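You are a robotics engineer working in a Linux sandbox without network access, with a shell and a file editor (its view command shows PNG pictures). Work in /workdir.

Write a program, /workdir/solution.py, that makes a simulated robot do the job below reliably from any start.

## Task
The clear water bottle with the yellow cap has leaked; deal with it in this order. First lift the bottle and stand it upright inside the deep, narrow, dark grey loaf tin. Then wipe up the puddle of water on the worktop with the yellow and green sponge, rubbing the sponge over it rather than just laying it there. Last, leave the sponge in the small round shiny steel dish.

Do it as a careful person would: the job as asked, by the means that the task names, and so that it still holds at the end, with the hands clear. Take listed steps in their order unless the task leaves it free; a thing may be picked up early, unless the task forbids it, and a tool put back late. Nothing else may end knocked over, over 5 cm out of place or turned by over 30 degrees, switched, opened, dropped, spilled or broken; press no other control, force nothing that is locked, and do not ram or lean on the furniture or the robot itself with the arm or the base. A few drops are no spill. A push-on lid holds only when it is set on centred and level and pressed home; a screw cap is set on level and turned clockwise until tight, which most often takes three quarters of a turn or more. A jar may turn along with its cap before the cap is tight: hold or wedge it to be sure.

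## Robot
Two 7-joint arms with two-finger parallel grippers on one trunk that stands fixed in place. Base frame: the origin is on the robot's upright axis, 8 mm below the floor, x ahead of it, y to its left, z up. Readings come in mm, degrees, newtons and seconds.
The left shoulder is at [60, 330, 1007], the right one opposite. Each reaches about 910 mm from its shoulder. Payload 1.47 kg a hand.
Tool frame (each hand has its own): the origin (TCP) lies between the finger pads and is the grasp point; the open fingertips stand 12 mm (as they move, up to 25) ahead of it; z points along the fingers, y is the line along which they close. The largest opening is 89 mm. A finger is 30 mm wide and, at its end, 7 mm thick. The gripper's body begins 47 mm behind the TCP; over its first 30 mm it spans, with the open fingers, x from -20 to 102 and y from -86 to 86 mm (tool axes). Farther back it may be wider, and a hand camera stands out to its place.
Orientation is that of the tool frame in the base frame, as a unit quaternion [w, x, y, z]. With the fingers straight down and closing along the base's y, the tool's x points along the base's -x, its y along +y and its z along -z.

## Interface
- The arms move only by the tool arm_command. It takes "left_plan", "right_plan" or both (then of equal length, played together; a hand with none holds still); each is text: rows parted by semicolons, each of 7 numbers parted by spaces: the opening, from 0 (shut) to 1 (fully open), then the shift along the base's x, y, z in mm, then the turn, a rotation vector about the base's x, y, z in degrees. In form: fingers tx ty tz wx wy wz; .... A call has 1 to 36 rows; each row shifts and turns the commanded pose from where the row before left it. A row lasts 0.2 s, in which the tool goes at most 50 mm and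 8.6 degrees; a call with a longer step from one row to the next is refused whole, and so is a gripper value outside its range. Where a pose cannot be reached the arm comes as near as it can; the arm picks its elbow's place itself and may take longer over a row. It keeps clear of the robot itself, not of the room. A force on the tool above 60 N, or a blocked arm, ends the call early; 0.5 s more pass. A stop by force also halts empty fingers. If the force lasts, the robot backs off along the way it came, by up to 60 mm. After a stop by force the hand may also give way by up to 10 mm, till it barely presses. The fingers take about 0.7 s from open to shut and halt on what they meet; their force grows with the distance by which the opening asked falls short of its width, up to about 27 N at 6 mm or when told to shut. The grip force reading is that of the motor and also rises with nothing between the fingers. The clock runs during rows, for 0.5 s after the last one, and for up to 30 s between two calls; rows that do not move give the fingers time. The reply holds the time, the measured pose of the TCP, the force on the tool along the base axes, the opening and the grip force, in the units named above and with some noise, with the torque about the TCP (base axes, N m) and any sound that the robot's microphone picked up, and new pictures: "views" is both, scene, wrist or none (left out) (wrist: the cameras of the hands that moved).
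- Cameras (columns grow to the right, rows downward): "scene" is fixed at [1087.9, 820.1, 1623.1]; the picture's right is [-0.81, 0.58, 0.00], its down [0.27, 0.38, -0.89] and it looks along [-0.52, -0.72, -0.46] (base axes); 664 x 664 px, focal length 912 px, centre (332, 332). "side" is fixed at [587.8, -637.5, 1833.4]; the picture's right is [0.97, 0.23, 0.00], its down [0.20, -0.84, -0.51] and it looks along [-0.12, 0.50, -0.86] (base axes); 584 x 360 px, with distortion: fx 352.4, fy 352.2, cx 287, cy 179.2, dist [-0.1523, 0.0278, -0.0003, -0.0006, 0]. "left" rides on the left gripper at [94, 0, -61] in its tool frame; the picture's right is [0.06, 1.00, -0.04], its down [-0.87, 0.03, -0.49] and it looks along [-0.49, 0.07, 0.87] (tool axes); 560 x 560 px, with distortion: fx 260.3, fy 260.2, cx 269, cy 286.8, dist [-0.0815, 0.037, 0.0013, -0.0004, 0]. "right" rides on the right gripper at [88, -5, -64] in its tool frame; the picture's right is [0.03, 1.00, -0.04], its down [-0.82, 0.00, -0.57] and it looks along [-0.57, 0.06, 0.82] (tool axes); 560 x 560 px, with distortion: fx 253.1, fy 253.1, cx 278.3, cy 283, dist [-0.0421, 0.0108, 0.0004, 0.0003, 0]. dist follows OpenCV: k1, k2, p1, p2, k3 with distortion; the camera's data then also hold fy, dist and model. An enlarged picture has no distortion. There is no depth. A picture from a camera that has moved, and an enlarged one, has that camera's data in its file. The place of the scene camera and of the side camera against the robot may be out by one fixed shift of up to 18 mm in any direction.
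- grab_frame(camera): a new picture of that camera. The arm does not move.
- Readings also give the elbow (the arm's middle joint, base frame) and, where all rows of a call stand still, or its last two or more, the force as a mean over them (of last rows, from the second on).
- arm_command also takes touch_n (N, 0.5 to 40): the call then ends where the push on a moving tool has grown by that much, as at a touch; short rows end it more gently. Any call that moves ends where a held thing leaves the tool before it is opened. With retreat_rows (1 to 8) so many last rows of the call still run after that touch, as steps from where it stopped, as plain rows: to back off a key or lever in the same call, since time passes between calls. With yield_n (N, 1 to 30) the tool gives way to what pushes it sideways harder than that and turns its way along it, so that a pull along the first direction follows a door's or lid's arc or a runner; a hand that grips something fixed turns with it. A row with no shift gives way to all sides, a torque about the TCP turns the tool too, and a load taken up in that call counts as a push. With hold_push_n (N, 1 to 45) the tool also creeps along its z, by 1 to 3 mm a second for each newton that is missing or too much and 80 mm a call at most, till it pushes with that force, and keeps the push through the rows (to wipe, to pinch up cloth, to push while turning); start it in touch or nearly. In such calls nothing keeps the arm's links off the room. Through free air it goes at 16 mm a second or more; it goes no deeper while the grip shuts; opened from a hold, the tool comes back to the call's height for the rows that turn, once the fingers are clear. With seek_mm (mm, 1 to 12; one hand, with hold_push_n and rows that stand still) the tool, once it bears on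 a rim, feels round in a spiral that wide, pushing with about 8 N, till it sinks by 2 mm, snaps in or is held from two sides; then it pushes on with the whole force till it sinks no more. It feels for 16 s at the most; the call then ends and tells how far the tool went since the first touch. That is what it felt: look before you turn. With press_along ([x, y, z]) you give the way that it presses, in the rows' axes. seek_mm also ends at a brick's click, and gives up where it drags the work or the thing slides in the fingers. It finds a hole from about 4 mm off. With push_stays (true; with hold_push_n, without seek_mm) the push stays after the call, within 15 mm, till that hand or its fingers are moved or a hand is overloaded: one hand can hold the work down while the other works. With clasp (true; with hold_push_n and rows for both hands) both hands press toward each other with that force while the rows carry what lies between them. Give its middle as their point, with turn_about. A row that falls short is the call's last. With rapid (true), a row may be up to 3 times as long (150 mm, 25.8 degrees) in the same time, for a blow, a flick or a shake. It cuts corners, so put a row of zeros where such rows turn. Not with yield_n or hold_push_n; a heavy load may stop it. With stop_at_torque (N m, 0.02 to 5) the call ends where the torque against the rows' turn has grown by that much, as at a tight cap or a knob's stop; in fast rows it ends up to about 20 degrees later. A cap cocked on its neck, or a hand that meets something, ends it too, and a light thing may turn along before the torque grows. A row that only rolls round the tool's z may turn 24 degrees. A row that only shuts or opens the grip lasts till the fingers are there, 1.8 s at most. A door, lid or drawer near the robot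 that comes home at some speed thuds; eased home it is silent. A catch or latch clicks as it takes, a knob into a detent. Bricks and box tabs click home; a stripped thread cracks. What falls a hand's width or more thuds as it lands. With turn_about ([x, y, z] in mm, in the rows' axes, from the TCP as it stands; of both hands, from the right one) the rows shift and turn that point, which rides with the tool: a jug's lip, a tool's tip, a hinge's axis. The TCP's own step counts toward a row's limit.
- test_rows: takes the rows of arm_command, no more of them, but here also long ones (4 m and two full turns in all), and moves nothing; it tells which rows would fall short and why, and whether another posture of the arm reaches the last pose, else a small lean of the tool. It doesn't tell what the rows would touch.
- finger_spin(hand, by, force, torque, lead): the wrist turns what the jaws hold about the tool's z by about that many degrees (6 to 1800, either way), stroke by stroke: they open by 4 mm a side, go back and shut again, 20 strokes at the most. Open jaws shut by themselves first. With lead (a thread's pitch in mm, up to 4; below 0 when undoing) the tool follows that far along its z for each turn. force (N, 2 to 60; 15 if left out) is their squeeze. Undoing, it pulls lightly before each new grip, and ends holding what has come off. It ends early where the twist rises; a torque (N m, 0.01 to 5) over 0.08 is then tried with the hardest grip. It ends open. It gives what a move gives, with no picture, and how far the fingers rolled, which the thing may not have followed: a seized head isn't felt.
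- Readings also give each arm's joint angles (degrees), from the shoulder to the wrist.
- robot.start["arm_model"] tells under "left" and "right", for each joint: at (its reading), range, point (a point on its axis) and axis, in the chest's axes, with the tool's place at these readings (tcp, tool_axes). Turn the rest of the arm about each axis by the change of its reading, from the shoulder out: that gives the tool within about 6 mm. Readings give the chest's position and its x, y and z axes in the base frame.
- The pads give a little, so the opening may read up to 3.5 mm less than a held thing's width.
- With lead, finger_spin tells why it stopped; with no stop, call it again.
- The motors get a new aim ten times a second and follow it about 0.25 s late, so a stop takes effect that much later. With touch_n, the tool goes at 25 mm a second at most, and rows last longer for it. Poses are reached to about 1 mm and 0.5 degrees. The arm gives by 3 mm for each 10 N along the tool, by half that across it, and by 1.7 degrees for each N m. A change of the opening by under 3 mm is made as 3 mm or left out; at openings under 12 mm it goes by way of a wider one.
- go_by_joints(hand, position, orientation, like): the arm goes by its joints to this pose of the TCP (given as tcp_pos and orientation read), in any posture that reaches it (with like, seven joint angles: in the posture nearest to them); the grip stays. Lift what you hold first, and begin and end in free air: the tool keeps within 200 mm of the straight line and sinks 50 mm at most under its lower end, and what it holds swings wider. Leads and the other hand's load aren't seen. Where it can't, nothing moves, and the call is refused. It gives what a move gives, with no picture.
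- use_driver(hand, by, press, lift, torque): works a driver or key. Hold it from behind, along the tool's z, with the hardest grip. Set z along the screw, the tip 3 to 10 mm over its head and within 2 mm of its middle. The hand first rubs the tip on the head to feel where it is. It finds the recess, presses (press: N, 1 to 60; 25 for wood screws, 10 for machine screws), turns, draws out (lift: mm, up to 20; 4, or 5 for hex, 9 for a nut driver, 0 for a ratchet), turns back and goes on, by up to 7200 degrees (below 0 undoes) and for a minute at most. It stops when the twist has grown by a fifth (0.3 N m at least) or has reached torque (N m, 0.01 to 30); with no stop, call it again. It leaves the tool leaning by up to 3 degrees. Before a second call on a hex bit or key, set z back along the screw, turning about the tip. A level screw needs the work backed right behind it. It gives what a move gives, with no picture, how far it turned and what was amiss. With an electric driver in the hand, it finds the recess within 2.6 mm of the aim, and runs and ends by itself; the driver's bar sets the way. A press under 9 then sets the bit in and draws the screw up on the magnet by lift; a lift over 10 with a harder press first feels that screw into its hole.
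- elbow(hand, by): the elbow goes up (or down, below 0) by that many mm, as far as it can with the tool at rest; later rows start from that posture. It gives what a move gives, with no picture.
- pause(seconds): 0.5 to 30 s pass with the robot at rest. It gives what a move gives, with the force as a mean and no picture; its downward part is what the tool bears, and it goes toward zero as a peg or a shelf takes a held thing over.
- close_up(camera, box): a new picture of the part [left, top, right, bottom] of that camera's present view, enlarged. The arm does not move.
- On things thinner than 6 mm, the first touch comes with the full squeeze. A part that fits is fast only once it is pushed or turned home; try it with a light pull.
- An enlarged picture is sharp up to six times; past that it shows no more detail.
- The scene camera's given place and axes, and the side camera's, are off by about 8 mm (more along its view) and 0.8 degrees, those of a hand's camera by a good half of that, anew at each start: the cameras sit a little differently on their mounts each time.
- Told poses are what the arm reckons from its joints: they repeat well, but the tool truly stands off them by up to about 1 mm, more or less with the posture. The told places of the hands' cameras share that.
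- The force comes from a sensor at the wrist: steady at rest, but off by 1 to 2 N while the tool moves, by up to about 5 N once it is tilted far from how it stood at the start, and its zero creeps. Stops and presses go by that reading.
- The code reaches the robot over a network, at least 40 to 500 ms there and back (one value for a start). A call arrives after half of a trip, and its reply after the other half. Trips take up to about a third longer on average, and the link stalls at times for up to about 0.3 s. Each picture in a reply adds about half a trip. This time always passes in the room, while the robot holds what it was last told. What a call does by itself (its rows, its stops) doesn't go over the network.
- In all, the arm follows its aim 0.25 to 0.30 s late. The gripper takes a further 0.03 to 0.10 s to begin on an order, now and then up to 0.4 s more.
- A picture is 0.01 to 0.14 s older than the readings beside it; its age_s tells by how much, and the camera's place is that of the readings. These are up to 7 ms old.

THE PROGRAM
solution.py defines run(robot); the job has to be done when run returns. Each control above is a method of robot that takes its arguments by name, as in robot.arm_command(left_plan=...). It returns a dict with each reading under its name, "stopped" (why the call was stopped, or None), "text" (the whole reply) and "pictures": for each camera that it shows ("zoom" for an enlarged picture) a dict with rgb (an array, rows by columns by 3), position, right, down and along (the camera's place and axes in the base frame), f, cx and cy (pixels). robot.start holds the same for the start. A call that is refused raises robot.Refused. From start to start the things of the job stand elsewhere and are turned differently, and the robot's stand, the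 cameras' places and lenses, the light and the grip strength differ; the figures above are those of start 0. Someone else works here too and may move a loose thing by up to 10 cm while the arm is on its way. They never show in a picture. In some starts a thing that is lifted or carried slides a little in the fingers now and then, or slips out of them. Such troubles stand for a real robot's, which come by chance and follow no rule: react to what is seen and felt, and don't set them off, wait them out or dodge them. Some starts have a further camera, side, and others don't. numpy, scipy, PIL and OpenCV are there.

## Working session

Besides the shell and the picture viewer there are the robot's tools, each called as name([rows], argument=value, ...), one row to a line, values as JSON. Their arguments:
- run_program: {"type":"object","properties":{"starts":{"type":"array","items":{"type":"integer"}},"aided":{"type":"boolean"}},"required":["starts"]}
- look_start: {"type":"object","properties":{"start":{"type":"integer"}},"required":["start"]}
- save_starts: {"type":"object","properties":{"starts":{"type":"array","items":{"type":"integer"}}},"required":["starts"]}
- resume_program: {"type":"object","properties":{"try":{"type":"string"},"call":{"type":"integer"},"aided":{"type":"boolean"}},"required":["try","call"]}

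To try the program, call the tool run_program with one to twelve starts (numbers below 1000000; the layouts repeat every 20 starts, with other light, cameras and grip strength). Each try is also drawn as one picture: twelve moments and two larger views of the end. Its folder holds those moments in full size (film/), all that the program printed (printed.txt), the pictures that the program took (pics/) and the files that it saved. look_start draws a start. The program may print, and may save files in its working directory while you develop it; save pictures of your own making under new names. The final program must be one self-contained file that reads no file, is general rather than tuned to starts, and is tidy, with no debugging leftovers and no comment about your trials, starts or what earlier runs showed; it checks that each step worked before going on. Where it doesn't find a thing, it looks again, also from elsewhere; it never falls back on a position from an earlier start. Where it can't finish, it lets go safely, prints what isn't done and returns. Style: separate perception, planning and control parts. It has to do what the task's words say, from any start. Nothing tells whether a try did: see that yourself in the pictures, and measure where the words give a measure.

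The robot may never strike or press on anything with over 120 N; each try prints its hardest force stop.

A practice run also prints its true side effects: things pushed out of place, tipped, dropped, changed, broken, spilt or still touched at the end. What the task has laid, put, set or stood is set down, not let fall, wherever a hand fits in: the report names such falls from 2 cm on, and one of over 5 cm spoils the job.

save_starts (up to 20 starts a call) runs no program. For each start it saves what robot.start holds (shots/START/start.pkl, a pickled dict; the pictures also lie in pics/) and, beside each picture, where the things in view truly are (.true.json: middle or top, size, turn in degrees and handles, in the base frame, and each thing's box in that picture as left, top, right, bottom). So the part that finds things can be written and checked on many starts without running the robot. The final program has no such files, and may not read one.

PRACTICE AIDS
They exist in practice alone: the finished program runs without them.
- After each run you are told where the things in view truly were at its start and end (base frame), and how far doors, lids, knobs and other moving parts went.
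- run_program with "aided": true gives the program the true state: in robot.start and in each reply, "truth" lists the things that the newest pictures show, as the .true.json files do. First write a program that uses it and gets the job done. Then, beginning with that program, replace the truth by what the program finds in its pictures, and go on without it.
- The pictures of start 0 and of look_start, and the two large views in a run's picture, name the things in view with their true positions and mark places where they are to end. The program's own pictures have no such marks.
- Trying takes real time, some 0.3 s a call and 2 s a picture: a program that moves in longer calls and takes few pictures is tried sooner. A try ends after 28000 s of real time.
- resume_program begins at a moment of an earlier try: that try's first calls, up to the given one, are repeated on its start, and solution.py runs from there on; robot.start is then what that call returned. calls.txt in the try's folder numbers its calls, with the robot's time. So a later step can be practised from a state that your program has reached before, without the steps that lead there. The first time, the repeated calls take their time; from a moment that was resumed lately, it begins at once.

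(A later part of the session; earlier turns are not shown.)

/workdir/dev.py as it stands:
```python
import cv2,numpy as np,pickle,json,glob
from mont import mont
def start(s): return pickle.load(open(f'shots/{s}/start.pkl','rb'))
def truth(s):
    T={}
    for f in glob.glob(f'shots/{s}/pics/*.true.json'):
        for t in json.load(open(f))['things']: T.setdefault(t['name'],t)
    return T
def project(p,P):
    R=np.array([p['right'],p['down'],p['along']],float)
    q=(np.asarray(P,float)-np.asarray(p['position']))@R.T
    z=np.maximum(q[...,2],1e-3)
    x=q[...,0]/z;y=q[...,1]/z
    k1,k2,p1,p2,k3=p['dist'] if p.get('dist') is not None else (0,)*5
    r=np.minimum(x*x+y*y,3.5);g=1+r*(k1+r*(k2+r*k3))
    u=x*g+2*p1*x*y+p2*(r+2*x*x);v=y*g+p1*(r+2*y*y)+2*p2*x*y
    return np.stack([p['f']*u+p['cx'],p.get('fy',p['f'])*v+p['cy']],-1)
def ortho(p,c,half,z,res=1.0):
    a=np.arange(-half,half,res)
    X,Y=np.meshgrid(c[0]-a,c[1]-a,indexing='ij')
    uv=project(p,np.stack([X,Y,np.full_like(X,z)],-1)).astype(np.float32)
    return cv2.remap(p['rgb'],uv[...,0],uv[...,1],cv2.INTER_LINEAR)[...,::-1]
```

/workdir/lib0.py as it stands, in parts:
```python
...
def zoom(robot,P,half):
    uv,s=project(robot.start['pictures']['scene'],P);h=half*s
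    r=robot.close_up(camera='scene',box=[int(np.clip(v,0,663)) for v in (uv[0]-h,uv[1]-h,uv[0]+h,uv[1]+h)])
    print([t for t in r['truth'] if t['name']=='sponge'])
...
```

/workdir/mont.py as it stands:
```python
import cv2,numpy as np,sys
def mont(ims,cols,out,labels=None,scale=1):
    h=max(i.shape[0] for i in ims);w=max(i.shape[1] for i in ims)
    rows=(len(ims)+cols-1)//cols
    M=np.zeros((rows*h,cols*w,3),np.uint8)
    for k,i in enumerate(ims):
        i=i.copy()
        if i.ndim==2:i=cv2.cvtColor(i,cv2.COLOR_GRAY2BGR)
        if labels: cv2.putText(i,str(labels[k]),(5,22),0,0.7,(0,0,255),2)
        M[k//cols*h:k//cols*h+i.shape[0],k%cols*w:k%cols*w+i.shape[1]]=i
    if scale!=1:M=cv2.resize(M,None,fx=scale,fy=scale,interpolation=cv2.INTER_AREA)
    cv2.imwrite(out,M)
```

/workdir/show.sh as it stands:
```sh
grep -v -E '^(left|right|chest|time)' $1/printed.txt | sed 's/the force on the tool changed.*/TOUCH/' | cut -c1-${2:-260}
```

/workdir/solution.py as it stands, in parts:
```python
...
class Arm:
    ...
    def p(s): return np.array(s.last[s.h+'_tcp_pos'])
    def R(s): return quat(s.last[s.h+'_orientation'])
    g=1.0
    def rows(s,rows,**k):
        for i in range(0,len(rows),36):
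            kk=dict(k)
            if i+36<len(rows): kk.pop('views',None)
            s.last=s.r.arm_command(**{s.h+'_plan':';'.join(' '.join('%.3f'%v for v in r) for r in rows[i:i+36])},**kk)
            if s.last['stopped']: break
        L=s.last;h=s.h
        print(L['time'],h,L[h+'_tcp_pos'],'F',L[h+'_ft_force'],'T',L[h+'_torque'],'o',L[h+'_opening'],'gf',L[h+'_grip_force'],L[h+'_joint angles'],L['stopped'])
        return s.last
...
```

```bash
cd /workdir; bash show.sh runs/003_start34 110 | head -18;  bash show.sh runs/003_start10 180 | head -15; python3 - <<'E'
from dev import *
fs=sorted(glob.glob('runs/003_start34/pics/*zoom.png'))+sorted(glob.glob('runs/003_start10/pics/*zoom.png'))
print(cv2.imread(fs[0]).shape, open(fs[0][:-3]+'json').read())
mont([cv2.resize(cv2.imread(f),(280,280)) for f in fs],6,'v/a.png',[f[-12:-9] for f in fs])
E
```

```text
2.3 right [330.0, -330.1, 1259.2] F [0.1, 0.6, -0.1] T [-0.07, 0.0, 0.0] o 88.8 gf 0.1 [29.8, -28.6, -16.3, 91
-54.01932243138168 -15.70237633737212 (0, 0, 0)
4.9 left [480.7, 150.4, 1150.1] F [-0.3, -0.2, -0.3] T [0.01, -0.03, 0.0] o 88.8 gf 0.1 [73.8, -2.6, -49.1, 88
7.1 left [589.7, 181.6, 1062.4] F [-0.1, -0.2, -0.1] T [0.01, -0.02, -0.01] o 88.8 gf 0.1 [60.6, 22.8, -57.9, 
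8.4 left [589.4, 181.6, 1061.9] F [-0.2, -0.1, 0.0] T [0.01, -0.02, -0.01] o 79.9 gf 0.1 [60.7, 22.8, -57.9, 8
10.9 left [590.1, 180.2, 934.7] F [-0.8, 0.1, 0.4] T [-0.01, -0.1, -0.01] o 79.9 gf 0.1 [61.8, 26.3, -54.8, 10
12.4 left [590.2, 180.7, 934.8] F [-0.3, -0.1, -0.1] T [0.0, -0.04, -0.01] o 65.9 gf 0.1 [61.8, 26.3, -54.8, 1
13.9 left [590.0, 180.6, 935.5] F [-0.4, 0.0, 1.2] T [-0.01, -0.07, -0.01] o 60.8 gf 2.6 [61.8, 26.2, -54.8, 1
15.4 left [590.2, 180.5, 936.1] F [-0.5, -0.3, 2.3] T [0.02, -0.08, 0.0] o 54.8 gf 5.4 [61.9, 26.2, -54.8, 100
16.8 left [590.4, 180.6, 935.6] F [-0.6, -0.2, 2.9] T [0.03, -0.08, 0.0] o 53.7 gf 5.7 [61.8, 26.2, -54.8, 100
18.9 left [590.6, 180.2, 936.5] F [-0.3, 0.1, 2.0] T [0.01, -0.02, -0.01] o 50.5 gf 3.4 [61.8, 26.4, -54.8, 99
20.6 left [590.7, 180.4, 936.5] F [-0.7, 0.0, 3.9] T [0.0, -0.04, -0.01] o 45.9 gf 8.3 [62.7, 26.9, -56.0, 99.
[{'name': 'sponge', 'centre': [591.0, 181.0, 923.0], 'corners': [[642.0, 163.0, 910.0], [590.0, 234.0, 910.0],
22.3 left [589.7, 180.4, 994.9] F [-0.5, 0.0, -0.3] T [-0.01, -0.06, -0.02] o 45.6 gf 7.4 [62.5, 23.6, -56.9, 
[{'name': 'sponge', 'centre': [590.0, 181.0, 978.0], 'corners': [[641.0, 165.0, 965.0], [590.0, 234.0, 966.0],
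24.0 left [481.0, 112.1, 1006.8] F [-0.1, -0.2, -0.6] T [0.01, 0.02, 0.01] o 45.6 gf 7.6 [93.5, -2.0, -65.5, 1
25.8 left [481.4, 111.8, 945.4] F [-0.1, -0.2, 0.3] T [0.02, 0.0, -0.01] o 45.6 gf 7.4 [90.6, 4.5, -64.6, 118.
27.7 left [481.6, 111.8, 939.4] F [-0.3, 0.2, 0.8] T [-0.01, -0.05, -0.01] o 45.6 gf 7.7 [90.0, 5.3, -64.2, 11
2.4 right [330.0, -330.1, 1259.9] F [0.0, 0.6, 0.1] T [-0.09, 0.01, 0.01] o 88.7 gf 0.1 [53.6, -33.3, -26.7, 90.8, -16.4, 118.6, -97.3] None
-75.808903450976 -20.556045219583467 (2500, 40, 10)
5.2 left [480.5, 149.8, 1149.7] F [-0.1, 0.0, 0.1] T [0.0, -0.01, 0.0] o 88.7 gf 0.0 [24.9, -1.5, -1.8, 88.4, 0.1, 93.4, -86.7] None
8.2 left [782.2, 122.0, 1048.2] F [1.3, 0.0, 0.0] T [0.05, 0.16, -0.13] o 88.7 gf 0.0 [8.1, 41.2, -1.0, 57.6, 39.0, 61.9, -85.2] None
9.9 left [782.3, 122.0, 1048.1] F [1.3, -0.2, 0.2] T [0.07, 0.17, -0.11] o 80.1 gf 0.0 [8.1, 41.2, -1.0, 57.7, 39.0, 61.7, -85.3] None
12.9 left [820.5, 44.1, 947.4] F [1.2, -0.3, 0.3] T [0.09, 0.17, -0.1] o 80.1 gf 0.2 [13.4, 61.9, 0.5, 38.7, 36.5, 56.4, -80.5] None
15.3 left [820.5, 44.5, 947.5] F [1.2, 0.0, 0.4] T [0.04, 0.18, -0.12] o 66.0 gf 0.3 [13.4, 61.8, 0.5, 38.8, 36.5, 56.4, -80.5] None
17.0 left [820.5, 44.6, 947.9] F [1.0, 0.2, 1.2] T [0.05, 0.15, -0.11] o 59.7 gf 2.1 [13.4, 61.7, 0.5, 38.8, 36.5, 56.4, -80.5] None
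18.9 left [820.3, 44.6, 948.4] F [1.1, 0.2, 1.3] T [0.05, 0.15, -0.12] o 56.4 gf 3.4 [13.4, 61.7, 0.5, 38.9, 36.5, 56.3, -80.5] None
21.3 left [820.3, 45.0, 948.0] F [1.1, 0.0, 2.2] T [0.05, 0.13, -0.11] o 54.1 gf 4.3 [13.4, 61.4, 0.6, 39.5, 36.6, 56.0, -80.8] None
23.6 left [819.9, 44.7, 948.6] F [1.0, 0.2, 3.0] T [0.09, 0.11, -0.09] o 49.6 gf 5.6 [13.5, 61.7, 0.4, 38.8, 36.3, 56.5, -80.3] None
25.5 left [820.6, 44.4, 949.1] F [0.7, 0.6, 3.0] T [0.08, 0.14, -0.1] o 46.4 gf 6.6 [13.4, 62.0, 0.5, 38.1, 36.3, 56.8, -80.2] None
[{'name': 'sponge', 'centre': [824.0, 44.0, 930.0], 'corners': [[865.0, 10.0, 931.0], [842.0, 96.0, 918.0], [783.0, 78.0, 917.0], [807.0, -6.0, 917.0]], 'top_z': 946.0}]
28.0 left [811.7, 62.2, 1000.2] F [1.2, -0.2, 0.2] T [0.07, 0.16, -0.11] o 46.1 gf 4.7 [11.9, 56.1, 0.5, 40.5, 35.6, 60.6, -79.1] None
[{'name': 'sponge', 'centre': [816.0, 62.0, 978.0], 'corners': [[858.0, 28.0, 964.0], [834.0, 112.0, 963.0], [774.0, 95.0, 967.0], [797.0, 11.0, 967.0]], 'top_z': 996.0}]
(664, 664, 3) {"position": [-41.9, -719.1, 1254.8], "right": [0.7438, -0.6684, 0.0], "down": [-0.107, -0.119, -0.9871], "along": [0.6598, 0.7342, -0.1601], "f": 4694.1, "cx": 877.2, "cy": -243.7, "age_s": 0.015}
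```

View /workdir/v/a.png

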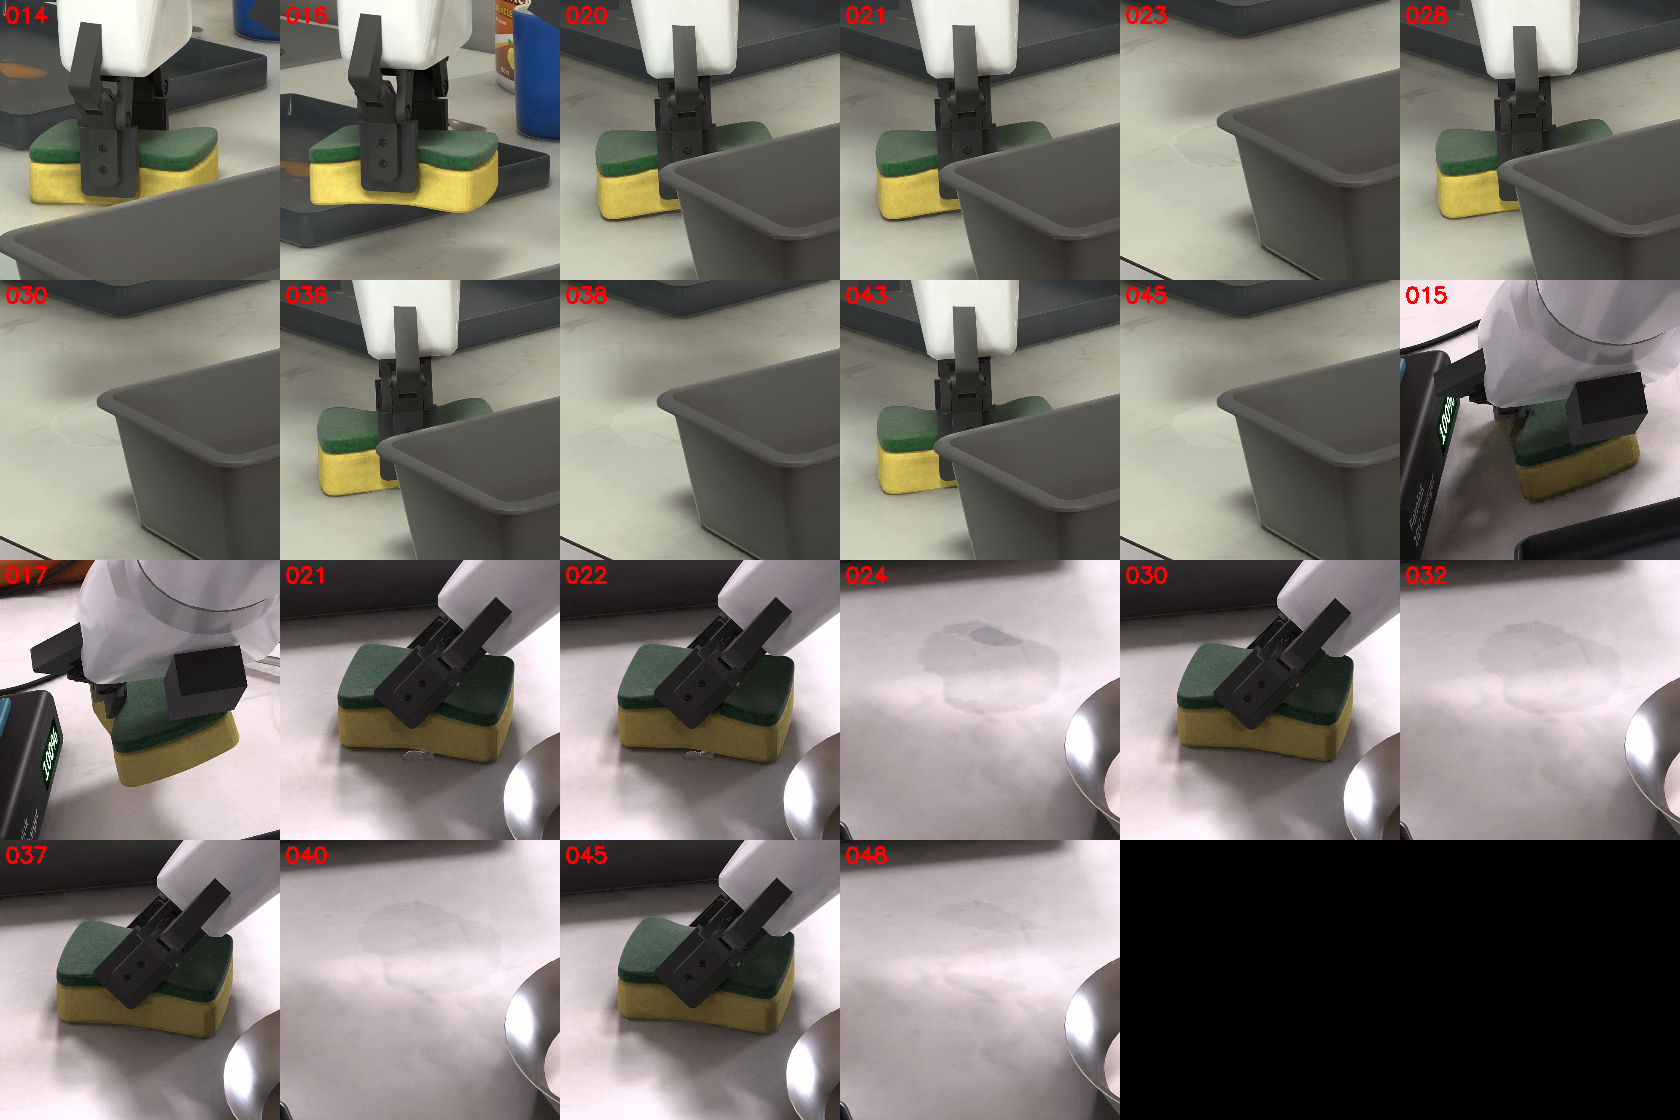

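```bash
cd /workdir; cat > lib1.py <<'E'
import math
from dataclasses import dataclass, replace
import cv2
import numpy as np
from scipy.spatial.transform import Rotation

UP = np.array([0.0, 0.0, 1.0])
FULL_OPENING = 89.0
def wrap(a): return (a + 180.0) % 360.0 - 180.0
def heading(v): return math.degrees(math.atan2(v[1], v[0]))
def direction(a): return np.array([math.cos(math.radians(a)), math.sin(math.radians(a)), 0.0])
FLIP = Rotation.from_euler("x", 180, degrees=True)

@dataclass(frozen=True)
class Pose:
    p: np.ndarray
    yaw: float
    pitch: float = 0.0
    roll: float = 0.0
    @property
    def rotation(self):
        return Rotation.from_euler("ZXY", [self.yaw, self.roll, -self.pitch], degrees=True) * FLIP
    @property
    def axes(self): return self.rotation.as_matrix()
    def at(self, p): return replace(self, p=np.asarray(p, float))
    def raised(self, h): return self.at(self.p + h * UP)
    def backed(self, d): return self.at(self.p - d * self.axes[:, 2])

class Reach:
    def __init__(self, start, hand):
        m = start["arm_model"][hand]
        pts = np.array(m["point"]); z = np.array(m["tool_axes"][2])
        self.shoulder = np.array(start["chest position"]) + pts[1]
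        self.upper = np.linalg.norm(pts[3] - pts[1]); self.fore = np.linalg.norm(pts[5] - pts[3])
        d = np.array(m["tcp"]) - pts[5]
        self.axial = d @ z; self.radial = np.linalg.norm(d - self.axial * z)
        self.twist_sign = -np.sign(np.array(m["axis"][6]) @ z)
    def azimuth(self, p): return heading(p - self.shoulder)
    def twist(self, pose): return wrap(pose.yaw - self.azimuth(pose.backed(self.axial).p))
    def allows(self, pose):
        z = pose.axes[:, 2]
        f = pose.p - self.axial * z - self.shoulder
        a = f @ z; r = np.linalg.norm(f - a * z) - self.radial
        return 200 < math.hypot(a, r) < self.upper + self.fore - 8 and abs(self.twist(pose)) < 140

class Arm:
    def __init__(self, robot, hand):
        self.robot, self.hand = robot, hand
        self.reach = Reach(robot.start, hand)
        self.reply = robot.start
        self.asked = FULL_OPENING
    def read(self, n): return self.reply[f"{self.hand}_{n}"]
    @property
    def pose(self):
        w, x, y, z = self.read("orientation")
        yaw, roll, pitch = (Rotation.from_quat([x, y, z, w]) * FLIP).as_euler("ZXY", degrees=True)
        return Pose(np.array(self.read("tcp_pos"), float), yaw, -pitch, roll)
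    def send(self, rows, **o):
        for i in range(0, len(rows), 36):
            plan = ";".join(" ".join(f"{v:.3f}" for v in (self.asked / FULL_OPENING, *r)) for r in rows[i:i + 36])
            self.reply = self.robot.arm_command(**{f"{self.hand}_plan": plan}, **o)
            if self.reply["stopped"]: return False
        return True
    def move(self, goal, step=40.0, turn=8.0, swing=False, ramp=2, **o):
        a = self.pose; K = self.reach
        t0 = K.twist_sign * self.read("joint angles")[6]
        t0 += wrap(K.twist(a) - t0)
        az0, az1 = (K.azimuth(q.backed(K.axial).p) for q in (a, goal))
        dyaw = az1 - az0 + K.twist(goal) - t0
        def at(t):
            p = a.p + t * (goal.p - a.p)
            if swing:
                r0, r1 = (np.linalg.norm((q.p - K.shoulder)[:2]) for q in (a, goal))
                b0, b1 = K.azimuth(a.p), K.azimuth(goal.p)
                p[:2] = (K.shoulder + (r0 + t * (r1 - r0)) * direction(b0 + t * (b1 - b0)))[:2]
            return Pose(p, a.yaw + t * dyaw, a.pitch + t * (goal.pitch - a.pitch), a.roll + t * (goal.roll - a.roll))
        def rows(ts):
            ps = [at(t) for t in ts]
            return np.array([[*(v.p - u.p), *(v.rotation * u.rotation.inv()).as_rotvec(degrees=True)] for u, v in zip(ps, ps[1:])])
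        pr = rows(np.linspace(0, 1, 11))
        need = 10 * max(np.linalg.norm(pr[:, :3], axis=1).max() / step, np.linalg.norm(pr[:, 3:], axis=1).max() / turn)
        w = np.convolve(np.ones(max(1, math.ceil(need))), np.ones(ramp + 1))
        return self.send(rows(np.r_[0, np.cumsum(w) / w.sum()]), **o)
    def grip(self, opening):
        self.asked = opening
        return self.send([np.zeros(6)] * 2)
    def snap(self):
        self.reply = self.robot.grab_frame(camera=self.hand)
        return self.reply
E
cat > logwrap.py <<'E'


class _Log:
    """practice-only wrapper: logs calls and truth"""
    def __init__(s, robot):
        s._r = robot; s.start = robot.start; s.Refused = robot.Refused; s.n = 0; s.T = {}; s.rec = []
        s._note('start', {}, robot.start)
    def _note(s, name, k, r):
        import pickle
        s.rec.append((s.n, name, {a: b for a, b in k.items()}, {a: ({c: {e: f for e, f in p.items() if e != 'rgb'} for c, p in b.items()} if a == 'pictures' else b) for a, b in r.items() if a != 'text'}))
        pickle.dump(s.rec, open('rec.pkl', 'wb'))
        h = 'left' if ('left_plan' in k or k.get('camera') == 'left' or k.get('hand') == 'left') else 'right'
        if name in ('arm_command', 'go_by_joints', 'pause'):
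            o = {a: b for a, b in k.items() if 'plan' not in a and a != 'press_along'}
            print('#', s.n, r['time'], h[0], r[h + '_tcp_pos'], 'F', r[h + '_ft_force'], 'o', r[h + '_opening'], r[h + '_grip_force'], [int(v) for v in r[h + '_joint angles']], o or '', (r['stopped'] or '')[:90])
        elif name != 'start':
            print('#', s.n, name, k.get('camera'))
        for t in r.get('truth') or []:
            old = s.T.get(t['name'])
            if old and (np.linalg.norm(np.subtract(old['centre'], t['centre'])) > 1.9 or abs(old.get('tilt', 0) - t.get('tilt', 0)) > 1) and t['name'] != 'lid':
                print('#    ->', t['name'], t['centre'], t.get('yaw'), t.get('tilt'))
            s.T[t['name']] = t
    def __getattr__(s, name):
        f = getattr(s._r, name)
        def call(**k):
            r = f(**k); s.n += 1; s._note(name, k, r); return r
        return call
E
cat > collect.py <<'E'
PUD=[(163,183),(174,178),(191,189),(167,189),(182,157),(190,166),(152,163),(180,176),(179,167),(166,190),(157,170),(188,196),(195,163),(164,191),(188,180),(174,160),(220,179),(157,168),(195,178),(191,167)]
CEN=[(563,-21),(542,49),(546,35),(561,-37),(337,430),(467,87),(501,-32),(500,81),(404,-311),(529,36),(494,-47),(525,90),(520,48),(550,-13),(469,113),(508,78),(491,182),(553,13),(497,80),(491,-19)]
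def pick(arms, pts, twist=0, pitch0=10):
    best=None
    for arm in arms:
        for pitch in range(0,46,5):
            for tw in range(-130,131,10):
                ps=[Pose(np.array(p,float),arm.reach.azimuth(np.array(p))+tw,pitch).backed(d) for p,d in pts]
                if all(arm.reach.allows(q) for q in ps):
                    c=abs(pitch-pitch0)*2+abs(tw-twist)+max(np.linalg.norm(np.array(p)-arm.reach.shoulder) for p,d in pts)*0.2
                    if best is None or c<best[0]: best=(c,arm,ps)
    return best[1:]
def run(robot):
    robot=_Log(robot);T=robot.T
    L,R=arms=[Arm(robot,h) for h in('left','right')]
    c=np.array(T['loaf tin']['centre'])*0.6+0.4*np.array(T['steel parts dish']['centre'])
    k=int(np.argmin(np.linalg.norm(np.array(CEN)-c[:2],axis=1)));z0=T['loaf tin']['foot_top_z'][0]
    pud=np.array([CEN[k][0]+300-1.6*PUD[k][1],CEN[k][1]+300-1.6*PUD[k][0],z0]);print('layout',k,pud)
    def park(a):
        az=30 if a is L else -30
        q=Pose(a.reach.shoulder+300*direction(az)+[0,0,260],az)
        if np.linalg.norm(q.p-a.pose.p)>10:a.move(q,swing=True)
    def only(a): park(L if a is R else R)
    def snap(a):
        r=robot.grab_frame(camera=a.hand)
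        if robot.n<4: print(r.keys())
    for a,azs in((L,(35,-15) if k!=4 else (85,35,-15)),(R,(-5,-50) if k!=8 else (-5,-50,-95))):
        only(a)
        for az in azs:
            p=a.reach.shoulder+620*direction(az);p[2]=914
            a.move(Pose(p,az,25).backed(400),swing=True);snap(a)
    def look(p,d,tw,pitch=10,arms=arms):
        a,(q,)=pick(arms,[(p,d)],tw,pitch);only(a)
        if q.p[2]<z0+250: q=q.backed((z0+250-q.p[2])/-q.axes[2,2])
        a.move(q,swing=True);print('look',a.hand,q.p.round(),round(q.yaw),q.pitch,'err',np.linalg.norm(a.pose.p-q.p).round(1));snap(a);return a
    a=look(T['steel parts dish']['centre'],250,0);look(T['steel parts dish']['centre'],250,-70 if a is L else 70,arms=[a])
    a=look(T['sponge']['centre'],270,0,25)
    for tw in(-100,0,100): look(pud,270,tw,0 if tw else 25,[a])
    def cap():
        b=T['water bottle'];return np.array([*b['centre'][:2],b['foot_top_z'][1]+3.5])
    a,_=pick(arms,[(cap()+[0,0,80],0),([*T['loaf tin']['centre'][:2],cap()[2]+80],0)])
    for tw in(60,0): look(T['loaf tin']['centre'],300,tw,arms=[a])
    for tw in(70,0): look(cap(),100,tw,arms=[a])
    for _ in range(3):
        c=cap();g=c-[0,0,8];t=np.array([*T['loaf tin']['centre'][:2],g[2]])
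        a,ps=pick([a],[(g,55),(g,0),(g+[0,0,88],0),(t+[0,0,88],0)])
        a.move(ps[0]);snap(a)
        if np.linalg.norm(cap()-c)<3:break
    a.move(ps[1],step=12);snap(a);a.grip(0)
    if a.read('opening')<20: a.grip(89);return
    a.move(ps[1].raised(15),step=8);snap(a)
    if not a.move(ps[2],step=20) or not a.move(ps[3],step=30,ramp=3):
        robot.pause(seconds=3);snap(a);return
    snap(a)
    t=np.array([*T['loaf tin']['centre'][:2],g[2]]);q=ps[3].at(t)
    a.move(q.raised(88));a.move(q.raised(40),step=12);snap(a)
    a.move(q.raised(-15),step=3,touch_n=3.5,ramp=0)
    a.grip(89);a.move(q.raised(70),step=20);snap(a)
E
cat lib1.py logwrap.py collect.py > solution.py; python3 -c "import solution"
```

```text
(no output)
```

run_program(starts=[24,28,12,19], aided=true)

```text
start 24: the program ran to its end; ended at 87 s after 50 calls; force stops 0; side effects: sponge was laid on the spill, not wiped over it; picture: runs/004_start24/film.png
truly, at the start (base frame, mm): water bottle middle [698.0, 146.0, 1019.0], turned 158.0 degrees; loaf tin middle [479.0, 294.0, 954.0], turned -121.0 degrees; sponge middle [523.0, 689.0, 937.0]; steel parts dish middle [124.0, 634.0, 937.0], turned -116.0 degrees; lid middle [698.0, 146.0, 1110.0], turned 158.0 degrees
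truly, at the end (base frame, mm): water bottle middle [481.0, 295.0, 1019.0], turned 170.0 degrees; loaf tin middle [479.0, 294.0, 954.0], turned -121.0 degrees; sponge middle [523.0, 689.0, 937.0]; steel parts dish middle [124.0, 634.0, 937.0], turned -116.0 degrees; lid middle [481.0, 295.0, 1110.0], turned 170.0 degrees; oven temperature sensor middle [678.0, 347.0, 927.0], turned -48.0 degrees; cross screwdriver middle [516.0, 564.0, 936.0], turned 14.0 degrees; baking tray middle [713.0, 78.0, 930.0], turned -48.0 degrees; new thermal fuse middle [812.0, 269.0, 927.0], turned -56.0 degrees; black lead plug middle [789.0, 482.0, 966.0], turned -48.0 degrees; red lead plug middle [812.0, 456.0, 966.0], turned -48.0 degrees; red test probe middle [809.0, 362.0, 929.0], turned -48.0 degrees; black test probe middle [705.0, 554.0, 929.0], turned -108.0 degrees
truly, parts that move: spare pack release button turns from 0 (shut) to 14 (open) degrees: -0 at the start, -0 to -0 on the way, -0 at the end; multimeter dial turns from 0 (shut) to 120 (open) degrees: 0 at the start, 0 to 0 on the way, 0 at the end
 86, 16]  
look left [ 275.  402. 1171.] 18 25 err 0.9
# 23 grab_frame left
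# 24 52.9 l [386.0, 439.1, 1191.1] F [0.1, 0.4, 0.4] o 88.9 0.0 [-25, -20, 5, 100, 1, 100, 97]  
look left [ 386.  439. 1191.] 118 0 err 0.4
# 25 grab_frame left
# 26 55.7 l [449.1, 250.7, 1249.8] F [0.2, 0.3, 0.1] o 88.9 0.1 [-8, -10, 21, 80, -5, 104, 66]  
look left [ 449.  251. 1249.] 55 10 err 0.7
# 27 grab_frame left
# 28 58.5 l [427.1, 298.3, 1249.9] F [0.3, 0.4, 0.1] o 88.9 0.2 [-1, -20, 4, 92, 1, 98, -1]  
look left [ 427.  298. 1249.] -5 10 err 0.5
# 29 grab_frame left
# 30 61.4 l [660.0, 129.0, 1206.8] F [0.2, 0.3, -0.1] o 88.9 0.1 [15, 27, 17, 48, -27, 90, 50]  
look left [ 659.  129. 1207.] 24 25 err 0.7
# 31 grab_frame left
# 32 63.8 l [664.7, 155.2, 1210.1] F [0.2, 0.5, 0.1] o 88.9 0.0 [0, 23, 25, 53, -11, 84, 5]  
look left [ 665.  155. 1210.] -16 20 err 0.6
# 33 grab_frame left
# 34 65.4 l [675.5, 153.2, 1159.0] F [0.4, -0.1, 0.1] o 88.9 0.0 [-4, 15, 25, 76, -8, 64, 4]  
# 35 grab_frame left
# 36 67.6 l [698.3, 145.5, 1108.4] F [0.4, 0.1, 0.2] o 88.9 0.0 [-3, 19, 24, 79, -10, 57, 6]  
# 37 grab_frame left
# 38 69.4 l [698.2, 145.4, 1108.4] F [0.1, 0.0, 0.4] o 29.0 28.0 [-3, 19, 24, 79, -10, 57, 5]  
# 39 70.8 l [697.9, 146.3, 1123.3] F [-0.1, 0.1, -4.4] o 29.0 27.9 [-2, 19, 24, 76, -10, 60, 5]  
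#    -> water bottle [698.0, 147.0, 1034.0] 159.0 0
# 40 grab_frame left
# 41 72.8 l [698.1, 146.6, 1196.3] F [0.1, 0.2, -4.0] o 29.0 27.2 [1, 25, 23, 56, -12, 75, 5]  
#    -> water bottle [699.0, 147.0, 1107.0] 158.0 1
# 42 75.8 l [478.0, 294.0, 1196.4] F [0.4, 0.3, -4.3] o 29.0 28.0 [-14, -28, 13, 114, 10, 69, -8]  
#    -> water bottle [478.0, 294.0, 1107.0] 169.0 0
# 43 grab_frame left
# 44 77.2 l [479.3, 293.8, 1196.1] F [0.2, 0.3, -3.9] o 29.0 27.9 [-14, -28, 13, 114, 9, 69, -7]  
# 45 79.0 l [479.5, 293.5, 1148.6] F [0.1, 0.3, -4.2] o 29.0 27.9 [-13, -30, 13, 123, 10, 61, -8]  
#    -> water bottle [480.0, 294.0, 1059.0] 170.0 0
# 46 grab_frame left
# 47 83.1 l [479.0, 293.9, 1107.8] F [0.3, 0.6, -2.3] o 29.0 27.7 [-13, -31, 14, 130, 11, 55, -8] {'touch_n': 3.5} stopped in row 17 (left hand): the force on the tool changed by as much as was asked; the 
#    -> water bottle [479.0, 294.0, 1019.0] 170.0 0
# 48 85.0 l [479.1, 293.9, 1107.8] F [0.3, 0.3, -0.1] o 88.9 0.1 [-13, -31, 14, 131, 11, 55, -8]  
#    -> water bottle [481.0, 295.0, 1019.0] 170.0 0
# 49 86.8 l [478.9, 293.6, 1179.5] F [0.2, 0.4, 0.0] o 88.9 0.1 [-13, -29, 13, 117, 9, 66, -7]  
# 50 grab_frame left

start 28: the program ran to its end; ended at 88 s after 49 calls; force stops 0; side effects: sponge was laid on the spill, not wiped over it; picture: runs/004_start28/film.png
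truly, at the start (base frame, mm): water bottle middle [59.0, -648.0, 1007.0], turned 0.0 degrees; loaf tin middle [331.0, -436.0, 940.0], turned -20.0 degrees; sponge middle [706.0, -430.0, 921.0]; steel parts dish middle [514.0, -123.0, 921.0], turned 35.0 degrees; lid middle [59.0, -648.0, 1103.0], turned 0.0 degrees; baking tray middle [130.0, -687.0, 914.0], turned -128.0 degrees; browned thermal fuse middle [227.0, -833.0, 911.0], turned -129.0 degrees; new thermal fuse middle [307.0, -749.0, 911.0], turned -107.0 degrees
truly, at the end (base frame, mm): water bottle middle [331.0, -435.0, 1007.0], turned 68.0 degrees; loaf tin middle [331.0, -436.0, 940.0], turned -20.0 degrees; sponge middle [706.0, -430.0, 921.0]; steel parts dish middle [514.0, -123.0, 921.0], turned 35.0 degrees; lid middle [331.0, -435.0, 1103.0], turned 68.0 degrees; oven temperature sensor middle [420.0, -579.0, 911.0], turned -140.0 degrees; cross screwdriver middle [564.0, -427.0, 921.0], turned -74.0 degrees; black test probe middle [557.0, -620.0, 913.0], turned -73.0 degrees; black lead plug middle [540.0, -695.0, 951.0], turned -128.0 degrees; red lead plug middle [519.0, -722.0, 951.0], turned -128.0 degrees; new thermal fuse middle [307.0, -749.0, 911.0], turned -107.0 degrees; baking tray middle [130.0, -687.0, 914.0], turned -128.0 degrees; red test probe middle [429.0, -737.0, 913.0], turned -128.0 degrees; multimeter dial middle [568.0, -738.0, 947.0], turned to 0.0 degrees (shut 0.0, open 120.0)
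truly, parts that move: multimeter dial turns from 0 (shut) to 120 (open) degrees: 0 at the start, 0 to 0 on the way, 0 at the end; spare pack release button turns from 0 (shut) to 14 (open) degrees: -0 at the start, -0 to -0 on the way, -0 at the end
 321. -307. 1155.] 5 25 err 1.1
# 22 grab_frame right
# 23 51.4 r [437.0, -296.8, 1175.8] F [-0.1, 0.0, 0.2] o 88.8 0.0 [37, -17, -24, 97, -7, 98, -92]  
look right [ 437. -297. 1175.] 105 0 err 1.0
# 24 grab_frame right
# 25 54.7 r [289.9, -469.0, 1235.1] F [0.1, 0.1, -0.3] o 88.8 0.0 [12, -40, -25, 101, -9, 108, -50]  
look right [ 290. -469. 1235.] 39 10 err 0.7
# 26 grab_frame right
# 27 57.6 r [283.0, -416.3, 1234.7] F [0.1, -0.4, 0.0] o 88.8 0.0 [-9, -43, -4, 109, -4, 103, 6]  
look right [ 282. -417. 1235.] -21 10 err 1.2
# 28 grab_frame right
# 29 60.9 r [41.7, -642.8, 1208.3] F [0.1, 0.1, -0.2] o 88.8 0.0 [-12, -52, -38, 101, -28, 110, -35]  
look right [  43. -642. 1208.] -20 10 err 1.3
# 30 grab_frame right
# 31 64.0 r [60.1, -630.3, 1208.4] F [0.0, 0.1, 0.0] o 88.8 0.1 [-37, -43, -25, 109, -22, 101, 26]  
look right [  59. -631. 1208.] -90 10 err 1.2
# 32 grab_frame right
# 33 65.7 r [58.4, -638.1, 1155.3] F [0.1, 0.1, 0.1] o 88.8 0.0 [-38, -47, -27, 120, -24, 93, 26]  
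# 34 grab_frame right
# 35 67.9 r [58.9, -648.6, 1101.8] F [0.1, 0.0, 0.2] o 88.8 0.0 [-39, -49, -30, 129, -27, 85, 27]  
# 36 grab_frame right
# 37 69.8 r [58.9, -648.5, 1102.0] F [0.1, 0.0, 0.2] o 30.8 27.9 [-39, -49, -30, 129, -27, 85, 27]  
# 38 71.2 r [59.5, -648.3, 1116.3] F [0.2, -0.3, -4.6] o 30.8 27.9 [-39, -48, -29, 127, -26, 87, 27]  
#    -> water bottle [60.0, -647.0, 1022.0] -1.0 1
# 39 grab_frame right
# 40 73.3 r [58.2, -647.9, 1189.0] F [0.3, -0.1, -5.1] o 30.8 28.2 [-37, -42, -27, 111, -23, 97, 25]  
#    -> water bottle [58.0, -647.0, 1095.0] 0.0 0
# 41 77.0 r [332.0, -435.0, 1188.9] F [-0.1, -0.2, -4.9] o 30.8 28.3 [-10, -39, -5, 116, -4, 93, 5]  
#    -> water bottle [331.0, -435.0, 1095.0] 69.0 0
# 42 grab_frame right
# 43 78.4 r [330.9, -436.0, 1189.4] F [0.0, -0.3, -5.0] o 30.8 27.6 [-10, -39, -5, 116, -4, 93, 5]  
# 44 80.3 r [330.7, -436.3, 1141.5] F [-0.1, 0.1, -4.7] o 30.8 27.5 [-10, -43, -6, 126, -5, 86, 5]  
#    -> water bottle [330.0, -436.0, 1047.0] 68.0 0
# 45 grab_frame right
# 46 84.3 r [330.5, -436.3, 1102.0] F [0.4, 0.1, -2.7] o 30.8 28.0 [-10, -45, -6, 134, -5, 80, 5] {'touch_n': 3.5} stopped in row 16 (right hand): the force on the tool changed by as much as was asked; the
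#    -> water bottle [330.0, -436.0, 1008.0] 68.0 0
# 47 85.8 r [330.5, -436.5, 1101.7] F [0.0, 0.1, 0.0] o 88.8 0.0 [-10, -45, -6, 134, -5, 80, 5]  
# 48 87.6 r [330.4, -435.2, 1171.7] F [0.0, -0.2, 0.0] o 88.8 0.1 [-10, -40, -6, 120, -4, 90, 5]  
# 49 grab_frame right

start 12: the program ran to its end; ended at 95 s after 49 calls; force stops 0; side effects: sponge was laid on the spill, not wiped over it; picture: runs/004_start12/film.png
truly, at the start (base frame, mm): water bottle middle [481.0, -523.0, 1016.0], turned 155.0 degrees; loaf tin middle [524.0, -98.0, 952.0], turned -8.0 degrees; sponge middle [762.0, 76.0, 935.0]; steel parts dish middle [515.0, 268.0, 935.0], turned 16.0 degrees; lid middle [481.0, -523.0, 1107.0], turned 155.0 degrees
truly, at the end (base frame, mm): water bottle middle [523.0, -97.0, 1016.0], turned -154.0 degrees; loaf tin middle [524.0, -98.0, 952.0], turned -8.0 degrees; sponge middle [762.0, 76.0, 935.0]; steel parts dish middle [515.0, 268.0, 935.0], turned 16.0 degrees; lid middle [523.0, -97.0, 1106.0], turned -154.0 degrees; cross screwdriver middle [742.0, -14.0, 934.0], turned -15.0 degrees; oven temperature sensor middle [716.0, -193.0, 925.0], turned -84.0 degrees; black test probe middle [760.0, -142.0, 927.0], turned -113.0 degrees; red test probe middle [765.0, -286.0, 927.0], turned -18.0 degrees; black lead plug middle [883.0, -207.0, 965.0], turned -91.0 degrees; baking tray middle [553.0, -451.0, 929.0], turned -91.0 degrees; new thermal fuse middle [751.0, -374.0, 925.0], turned -34.0 degrees; red lead plug middle [883.0, -241.0, 965.0], turned -91.0 degrees
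truly, parts that move: spare pack release button turns from 0 (shut) to 14 (open) degrees: -0 at the start, -0 to -0 on the way, -0 at the end; multimeter dial turns from 0 (shut) to 120 (open) degrees: 0 at the start, 0 to 0 on the way, 0 at the end
0.8
# 21 grab_frame left
# 22 48.2 l [523.5, 4.9, 1184.9] F [-0.4, -0.3, 0.3] o 88.7 0.1 [27, 28, 24, 43, -22, 108, 81]  
look left [ 523.    6. 1185.] 40 10 err 1.4
# 23 grab_frame left
# 24 53.4 l [319.2, 480.7, 1267.3] F [-0.2, -0.4, 0.4] o 88.7 0.0 [-15, -21, -9, 85, -3, 114, 4]  
# 25 57.5 r [520.6, -149.5, 1246.4] F [0.0, -0.3, 0.2] o 88.7 0.0 [26, 13, -14, 54, 13, 109, -68]  
look right [ 521. -150. 1247.] 87 10 err 1.2
# 26 grab_frame right
# 27 60.6 r [477.4, -121.4, 1246.8] F [0.6, -0.2, -0.2] o 88.7 0.1 [36, -1, -9, 74, 0, 96, 0]  
look right [ 477. -121. 1247.] 27 10 err 0.6
# 28 grab_frame right
# 29 64.4 r [468.3, -535.8, 1211.1] F [0.1, -0.3, -0.3] o 88.7 0.2 [6, 0, -38, 77, 9, 100, -75]  
look right [ 469. -535. 1211.] 45 10 err 0.7
# 30 grab_frame right
# 31 67.9 r [465.7, -515.7, 1210.4] F [0.2, -0.2, 0.1] o 88.7 0.0 [5, -10, -25, 89, -5, 90, 4]  
look right [ 465. -516. 1211.] -25 10 err 0.8
# 32 grab_frame right
# 33 69.8 r [472.3, -518.8, 1158.5] F [0.4, -0.1, 0.1] o 88.7 0.1 [4, -12, -25, 100, -6, 81, 4]  
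# 34 grab_frame right
# 35 72.3 r [481.0, -523.1, 1105.2] F [0.6, 0.0, 0.0] o 88.7 0.1 [4, -12, -25, 108, -6, 72, 4]  
# 36 grab_frame right
# 37 74.4 r [481.0, -523.0, 1105.4] F [0.5, 0.5, 0.0] o 28.7 22.5 [4, -12, -25, 108, -6, 72, 4]  
# 38 76.0 r [481.2, -523.4, 1119.5] F [0.3, -0.2, -4.1] o 28.7 22.6 [4, -12, -25, 106, -6, 74, 4]  
#    -> water bottle [481.0, -524.0, 1030.0] 155.0 0
# 39 grab_frame right
# 40 78.3 r [481.0, -523.2, 1192.1] F [0.4, 0.3, -4.1] o 28.7 23.0 [4, -8, -25, 90, -4, 86, 3]  
#    -> water bottle [481.0, -523.0, 1103.0] 155.0 0
# 41 82.9 r [524.4, -98.0, 1191.9] F [0.6, -0.6, -4.2] o 28.7 22.9 [25, 4, 1, 77, 0, 88, 0]  
#    -> water bottle [524.0, -98.0, 1103.0] -154.0 0
# 42 grab_frame right
# 43 84.5 r [524.2, -98.1, 1192.3] F [0.3, -0.2, -4.2] o 28.7 23.1 [25, 4, 1, 77, 0, 88, 0]  
# 44 86.5 r [523.6, -97.7, 1144.9] F [0.5, -0.1, -4.2] o 28.7 22.9 [24, 0, 1, 89, 0, 79, 0]  
#    -> water bottle [523.0, -98.0, 1056.0] -154.0 0
# 45 grab_frame right
# 46 90.9 r [523.9, -97.7, 1104.9] F [0.3, -0.1, -2.4] o 28.7 22.7 [24, 0, 1, 97, 0, 72, 0] {'touch_n': 3.5} stopped in row 17 (right hand): the force on the tool changed by as much as was asked; the
#    -> water bottle [523.0, -98.0, 1016.0] -154.0 0
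# 47 92.5 r [524.1, -97.7, 1104.7] F [0.7, -0.2, 0.1] o 88.4 0.2 [24, 0, 1, 97, 0, 73, 0]  
# 48 94.5 r [523.4, -98.4, 1174.7] F [0.6, -0.4, -0.3] o 88.4 0.0 [24, 2, 2, 82, 0, 84, 0]  
# 49 grab_frame right

start 19: the program ran to its end; ended at 90 s after 49 calls; force stops 0; side effects: sponge was laid on the spill, not wiped over it; picture: runs/004_start19/film.png
truly, at the start (base frame, mm): water bottle middle [381.0, -476.0, 1015.0], turned -11.0 degrees; loaf tin middle [481.0, -181.0, 949.0], turned 169.0 degrees; sponge middle [695.0, 34.0, 931.0]; steel parts dish middle [507.0, 223.0, 931.0], turned -61.0 degrees; lid middle [380.0, -476.0, 1108.0], turned -11.0 degrees
truly, at the end (base frame, mm): water bottle middle [481.0, -182.0, 1015.0], turned 32.0 degrees; loaf tin middle [481.0, -181.0, 949.0], turned 169.0 degrees; sponge middle [695.0, 34.0, 931.0]; steel parts dish middle [507.0, 223.0, 931.0], turned -61.0 degrees; lid middle [481.0, -182.0, 1107.0], turned 32.0 degrees; cross screwdriver middle [730.0, -101.0, 930.0], turned 17.0 degrees; oven temperature sensor middle [655.0, -311.0, 921.0], turned -97.0 degrees; black test probe middle [736.0, -198.0, 924.0], turned -101.0 degrees; baking tray middle [468.0, -509.0, 925.0], turned -97.0 degrees; new thermal fuse middle [648.0, -474.0, 921.0], turned -65.0 degrees; black lead plug middle [830.0, -307.0, 961.0], turned -97.0 degrees; red lead plug middle [826.0, -341.0, 961.0], turned -97.0 degrees
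truly, parts that move: multimeter dial turns from 0 (shut) to 120 (open) degrees: 0 at the start, 0 to 0 on the way, 0 at the end
 l [484.0, -49.9, 1181.0] F [0.0, 0.7, 0.4] o 88.9 0.1 [37, 27, 17, 45, -18, 106, 79]  
look left [ 484.  -50. 1181.] 33 10 err 0.3
# 23 grab_frame left
# 24 52.6 l [319.7, 479.8, 1266.4] F [-0.2, -0.2, -0.1] o 88.9 0.1 [-5, -21, -15, 85, -6, 115, 7]  
# 25 56.5 r [472.0, -231.8, 1243.7] F [-0.5, 0.0, 0.1] o 88.9 0.0 [17, -4, -8, 76, 9, 104, -68]  
look right [ 471. -232. 1244.] 79 10 err 1.0
# 26 grab_frame right
# 27 59.4 r [432.2, -199.5, 1245.0] F [0.0, -0.7, -0.1] o 88.9 0.0 [14, -15, 3, 89, 1, 96, -1]  
look right [ 432. -198. 1244.] 19 10 err 1.3
# 28 grab_frame right
# 29 62.6 r [368.0, -488.0, 1212.5] F [-0.5, 0.5, -0.2] o 88.9 0.1 [10, -26, -29, 98, -3, 99, -63]  
look right [ 369. -488. 1213.] 46 10 err 1.0
# 30 grab_frame right
# 31 65.8 r [365.4, -468.6, 1213.5] F [-0.2, 0.2, -0.5] o 88.9 0.2 [-8, -29, -9, 105, -6, 94, 6]  
look right [ 365. -469. 1213.] -24 10 err 0.6
# 32 grab_frame right
# 33 67.6 r [371.9, -472.4, 1160.3] F [0.3, 0.3, -0.3] o 88.9 0.0 [-8, -32, -10, 116, -6, 85, 6]  
# 34 grab_frame right
# 35 70.0 r [381.2, -476.1, 1105.6] F [0.0, 0.7, -0.3] o 88.9 0.1 [-9, -33, -11, 126, -7, 76, 6]  
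# 36 grab_frame right
# 37 71.9 r [381.5, -476.3, 1106.0] F [-0.3, 0.4, -0.2] o 29.9 27.8 [-9, -33, -11, 126, -7, 76, 6]  
# 38 73.4 r [381.4, -475.5, 1121.4] F [0.0, -0.1, -5.0] o 29.9 27.7 [-9, -32, -10, 123, -7, 78, 7]  
#    -> water bottle [380.0, -476.0, 1030.0] -12.0 1
# 39 grab_frame right
# 40 75.6 r [380.8, -476.2, 1194.7] F [-0.2, 0.5, -4.9] o 29.9 28.1 [-8, -28, -10, 108, -5, 89, 5]  
#    -> water bottle [380.0, -476.0, 1103.0] -12.0 0
# 41 79.1 r [481.0, -180.8, 1195.5] F [-1.0, 0.2, -4.0] o 29.9 27.2 [9, -10, 8, 93, 2, 87, -1]  
#    -> water bottle [480.0, -181.0, 1104.0] 32.0 0
# 42 grab_frame right
# 43 80.6 r [480.8, -181.5, 1194.2] F [-0.6, 0.4, -4.6] o 29.9 27.6 [9, -10, 8, 93, 1, 87, -1]  
# 44 82.5 r [480.4, -180.8, 1146.3] F [-0.6, 0.0, -4.4] o 29.9 27.8 [9, -13, 8, 104, 2, 78, -1]  
#    -> water bottle [480.0, -181.0, 1055.0] 31.0 0
# 45 grab_frame right
# 46 86.7 r [481.4, -181.1, 1106.2] F [0.0, -0.4, -3.2] o 29.9 27.5 [9, -14, 8, 111, 2, 72, -2] {'touch_n': 3.5} stopped in row 17 (right hand): the force on the tool changed by as much as was asked; the
#    -> water bottle [481.0, -182.0, 1015.0] 32.0 0
# 47 88.2 r [480.9, -181.6, 1106.0] F [-0.6, 0.0, -0.1] o 88.4 0.1 [9, -14, 8, 111, 2, 72, -2]  
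# 48 90.1 r [481.0, -180.8, 1177.4] F [0.1, 0.1, -0.3] o 88.4 0.0 [9, -11, 8, 97, 2, 84, -1]  
# 49 grab_frame right
```

```bash
cd /workdir; ls runs/004_start12; python3 - <<'E'
from dev import *
fs=[f for f in sorted(glob.glob('runs/004_start12/pics/*.png')) if '000_' not in f]
mont([cv2.resize(cv2.imread(f),(380,380),interpolation=cv2.INTER_AREA) for f in fs],5,'v/a.png',[f.split('/')[-1][:5] for f in fs])
E
```

```text
calls.txt
film
film.png
pics
printed.txt
rec.pkl
solution.py
```

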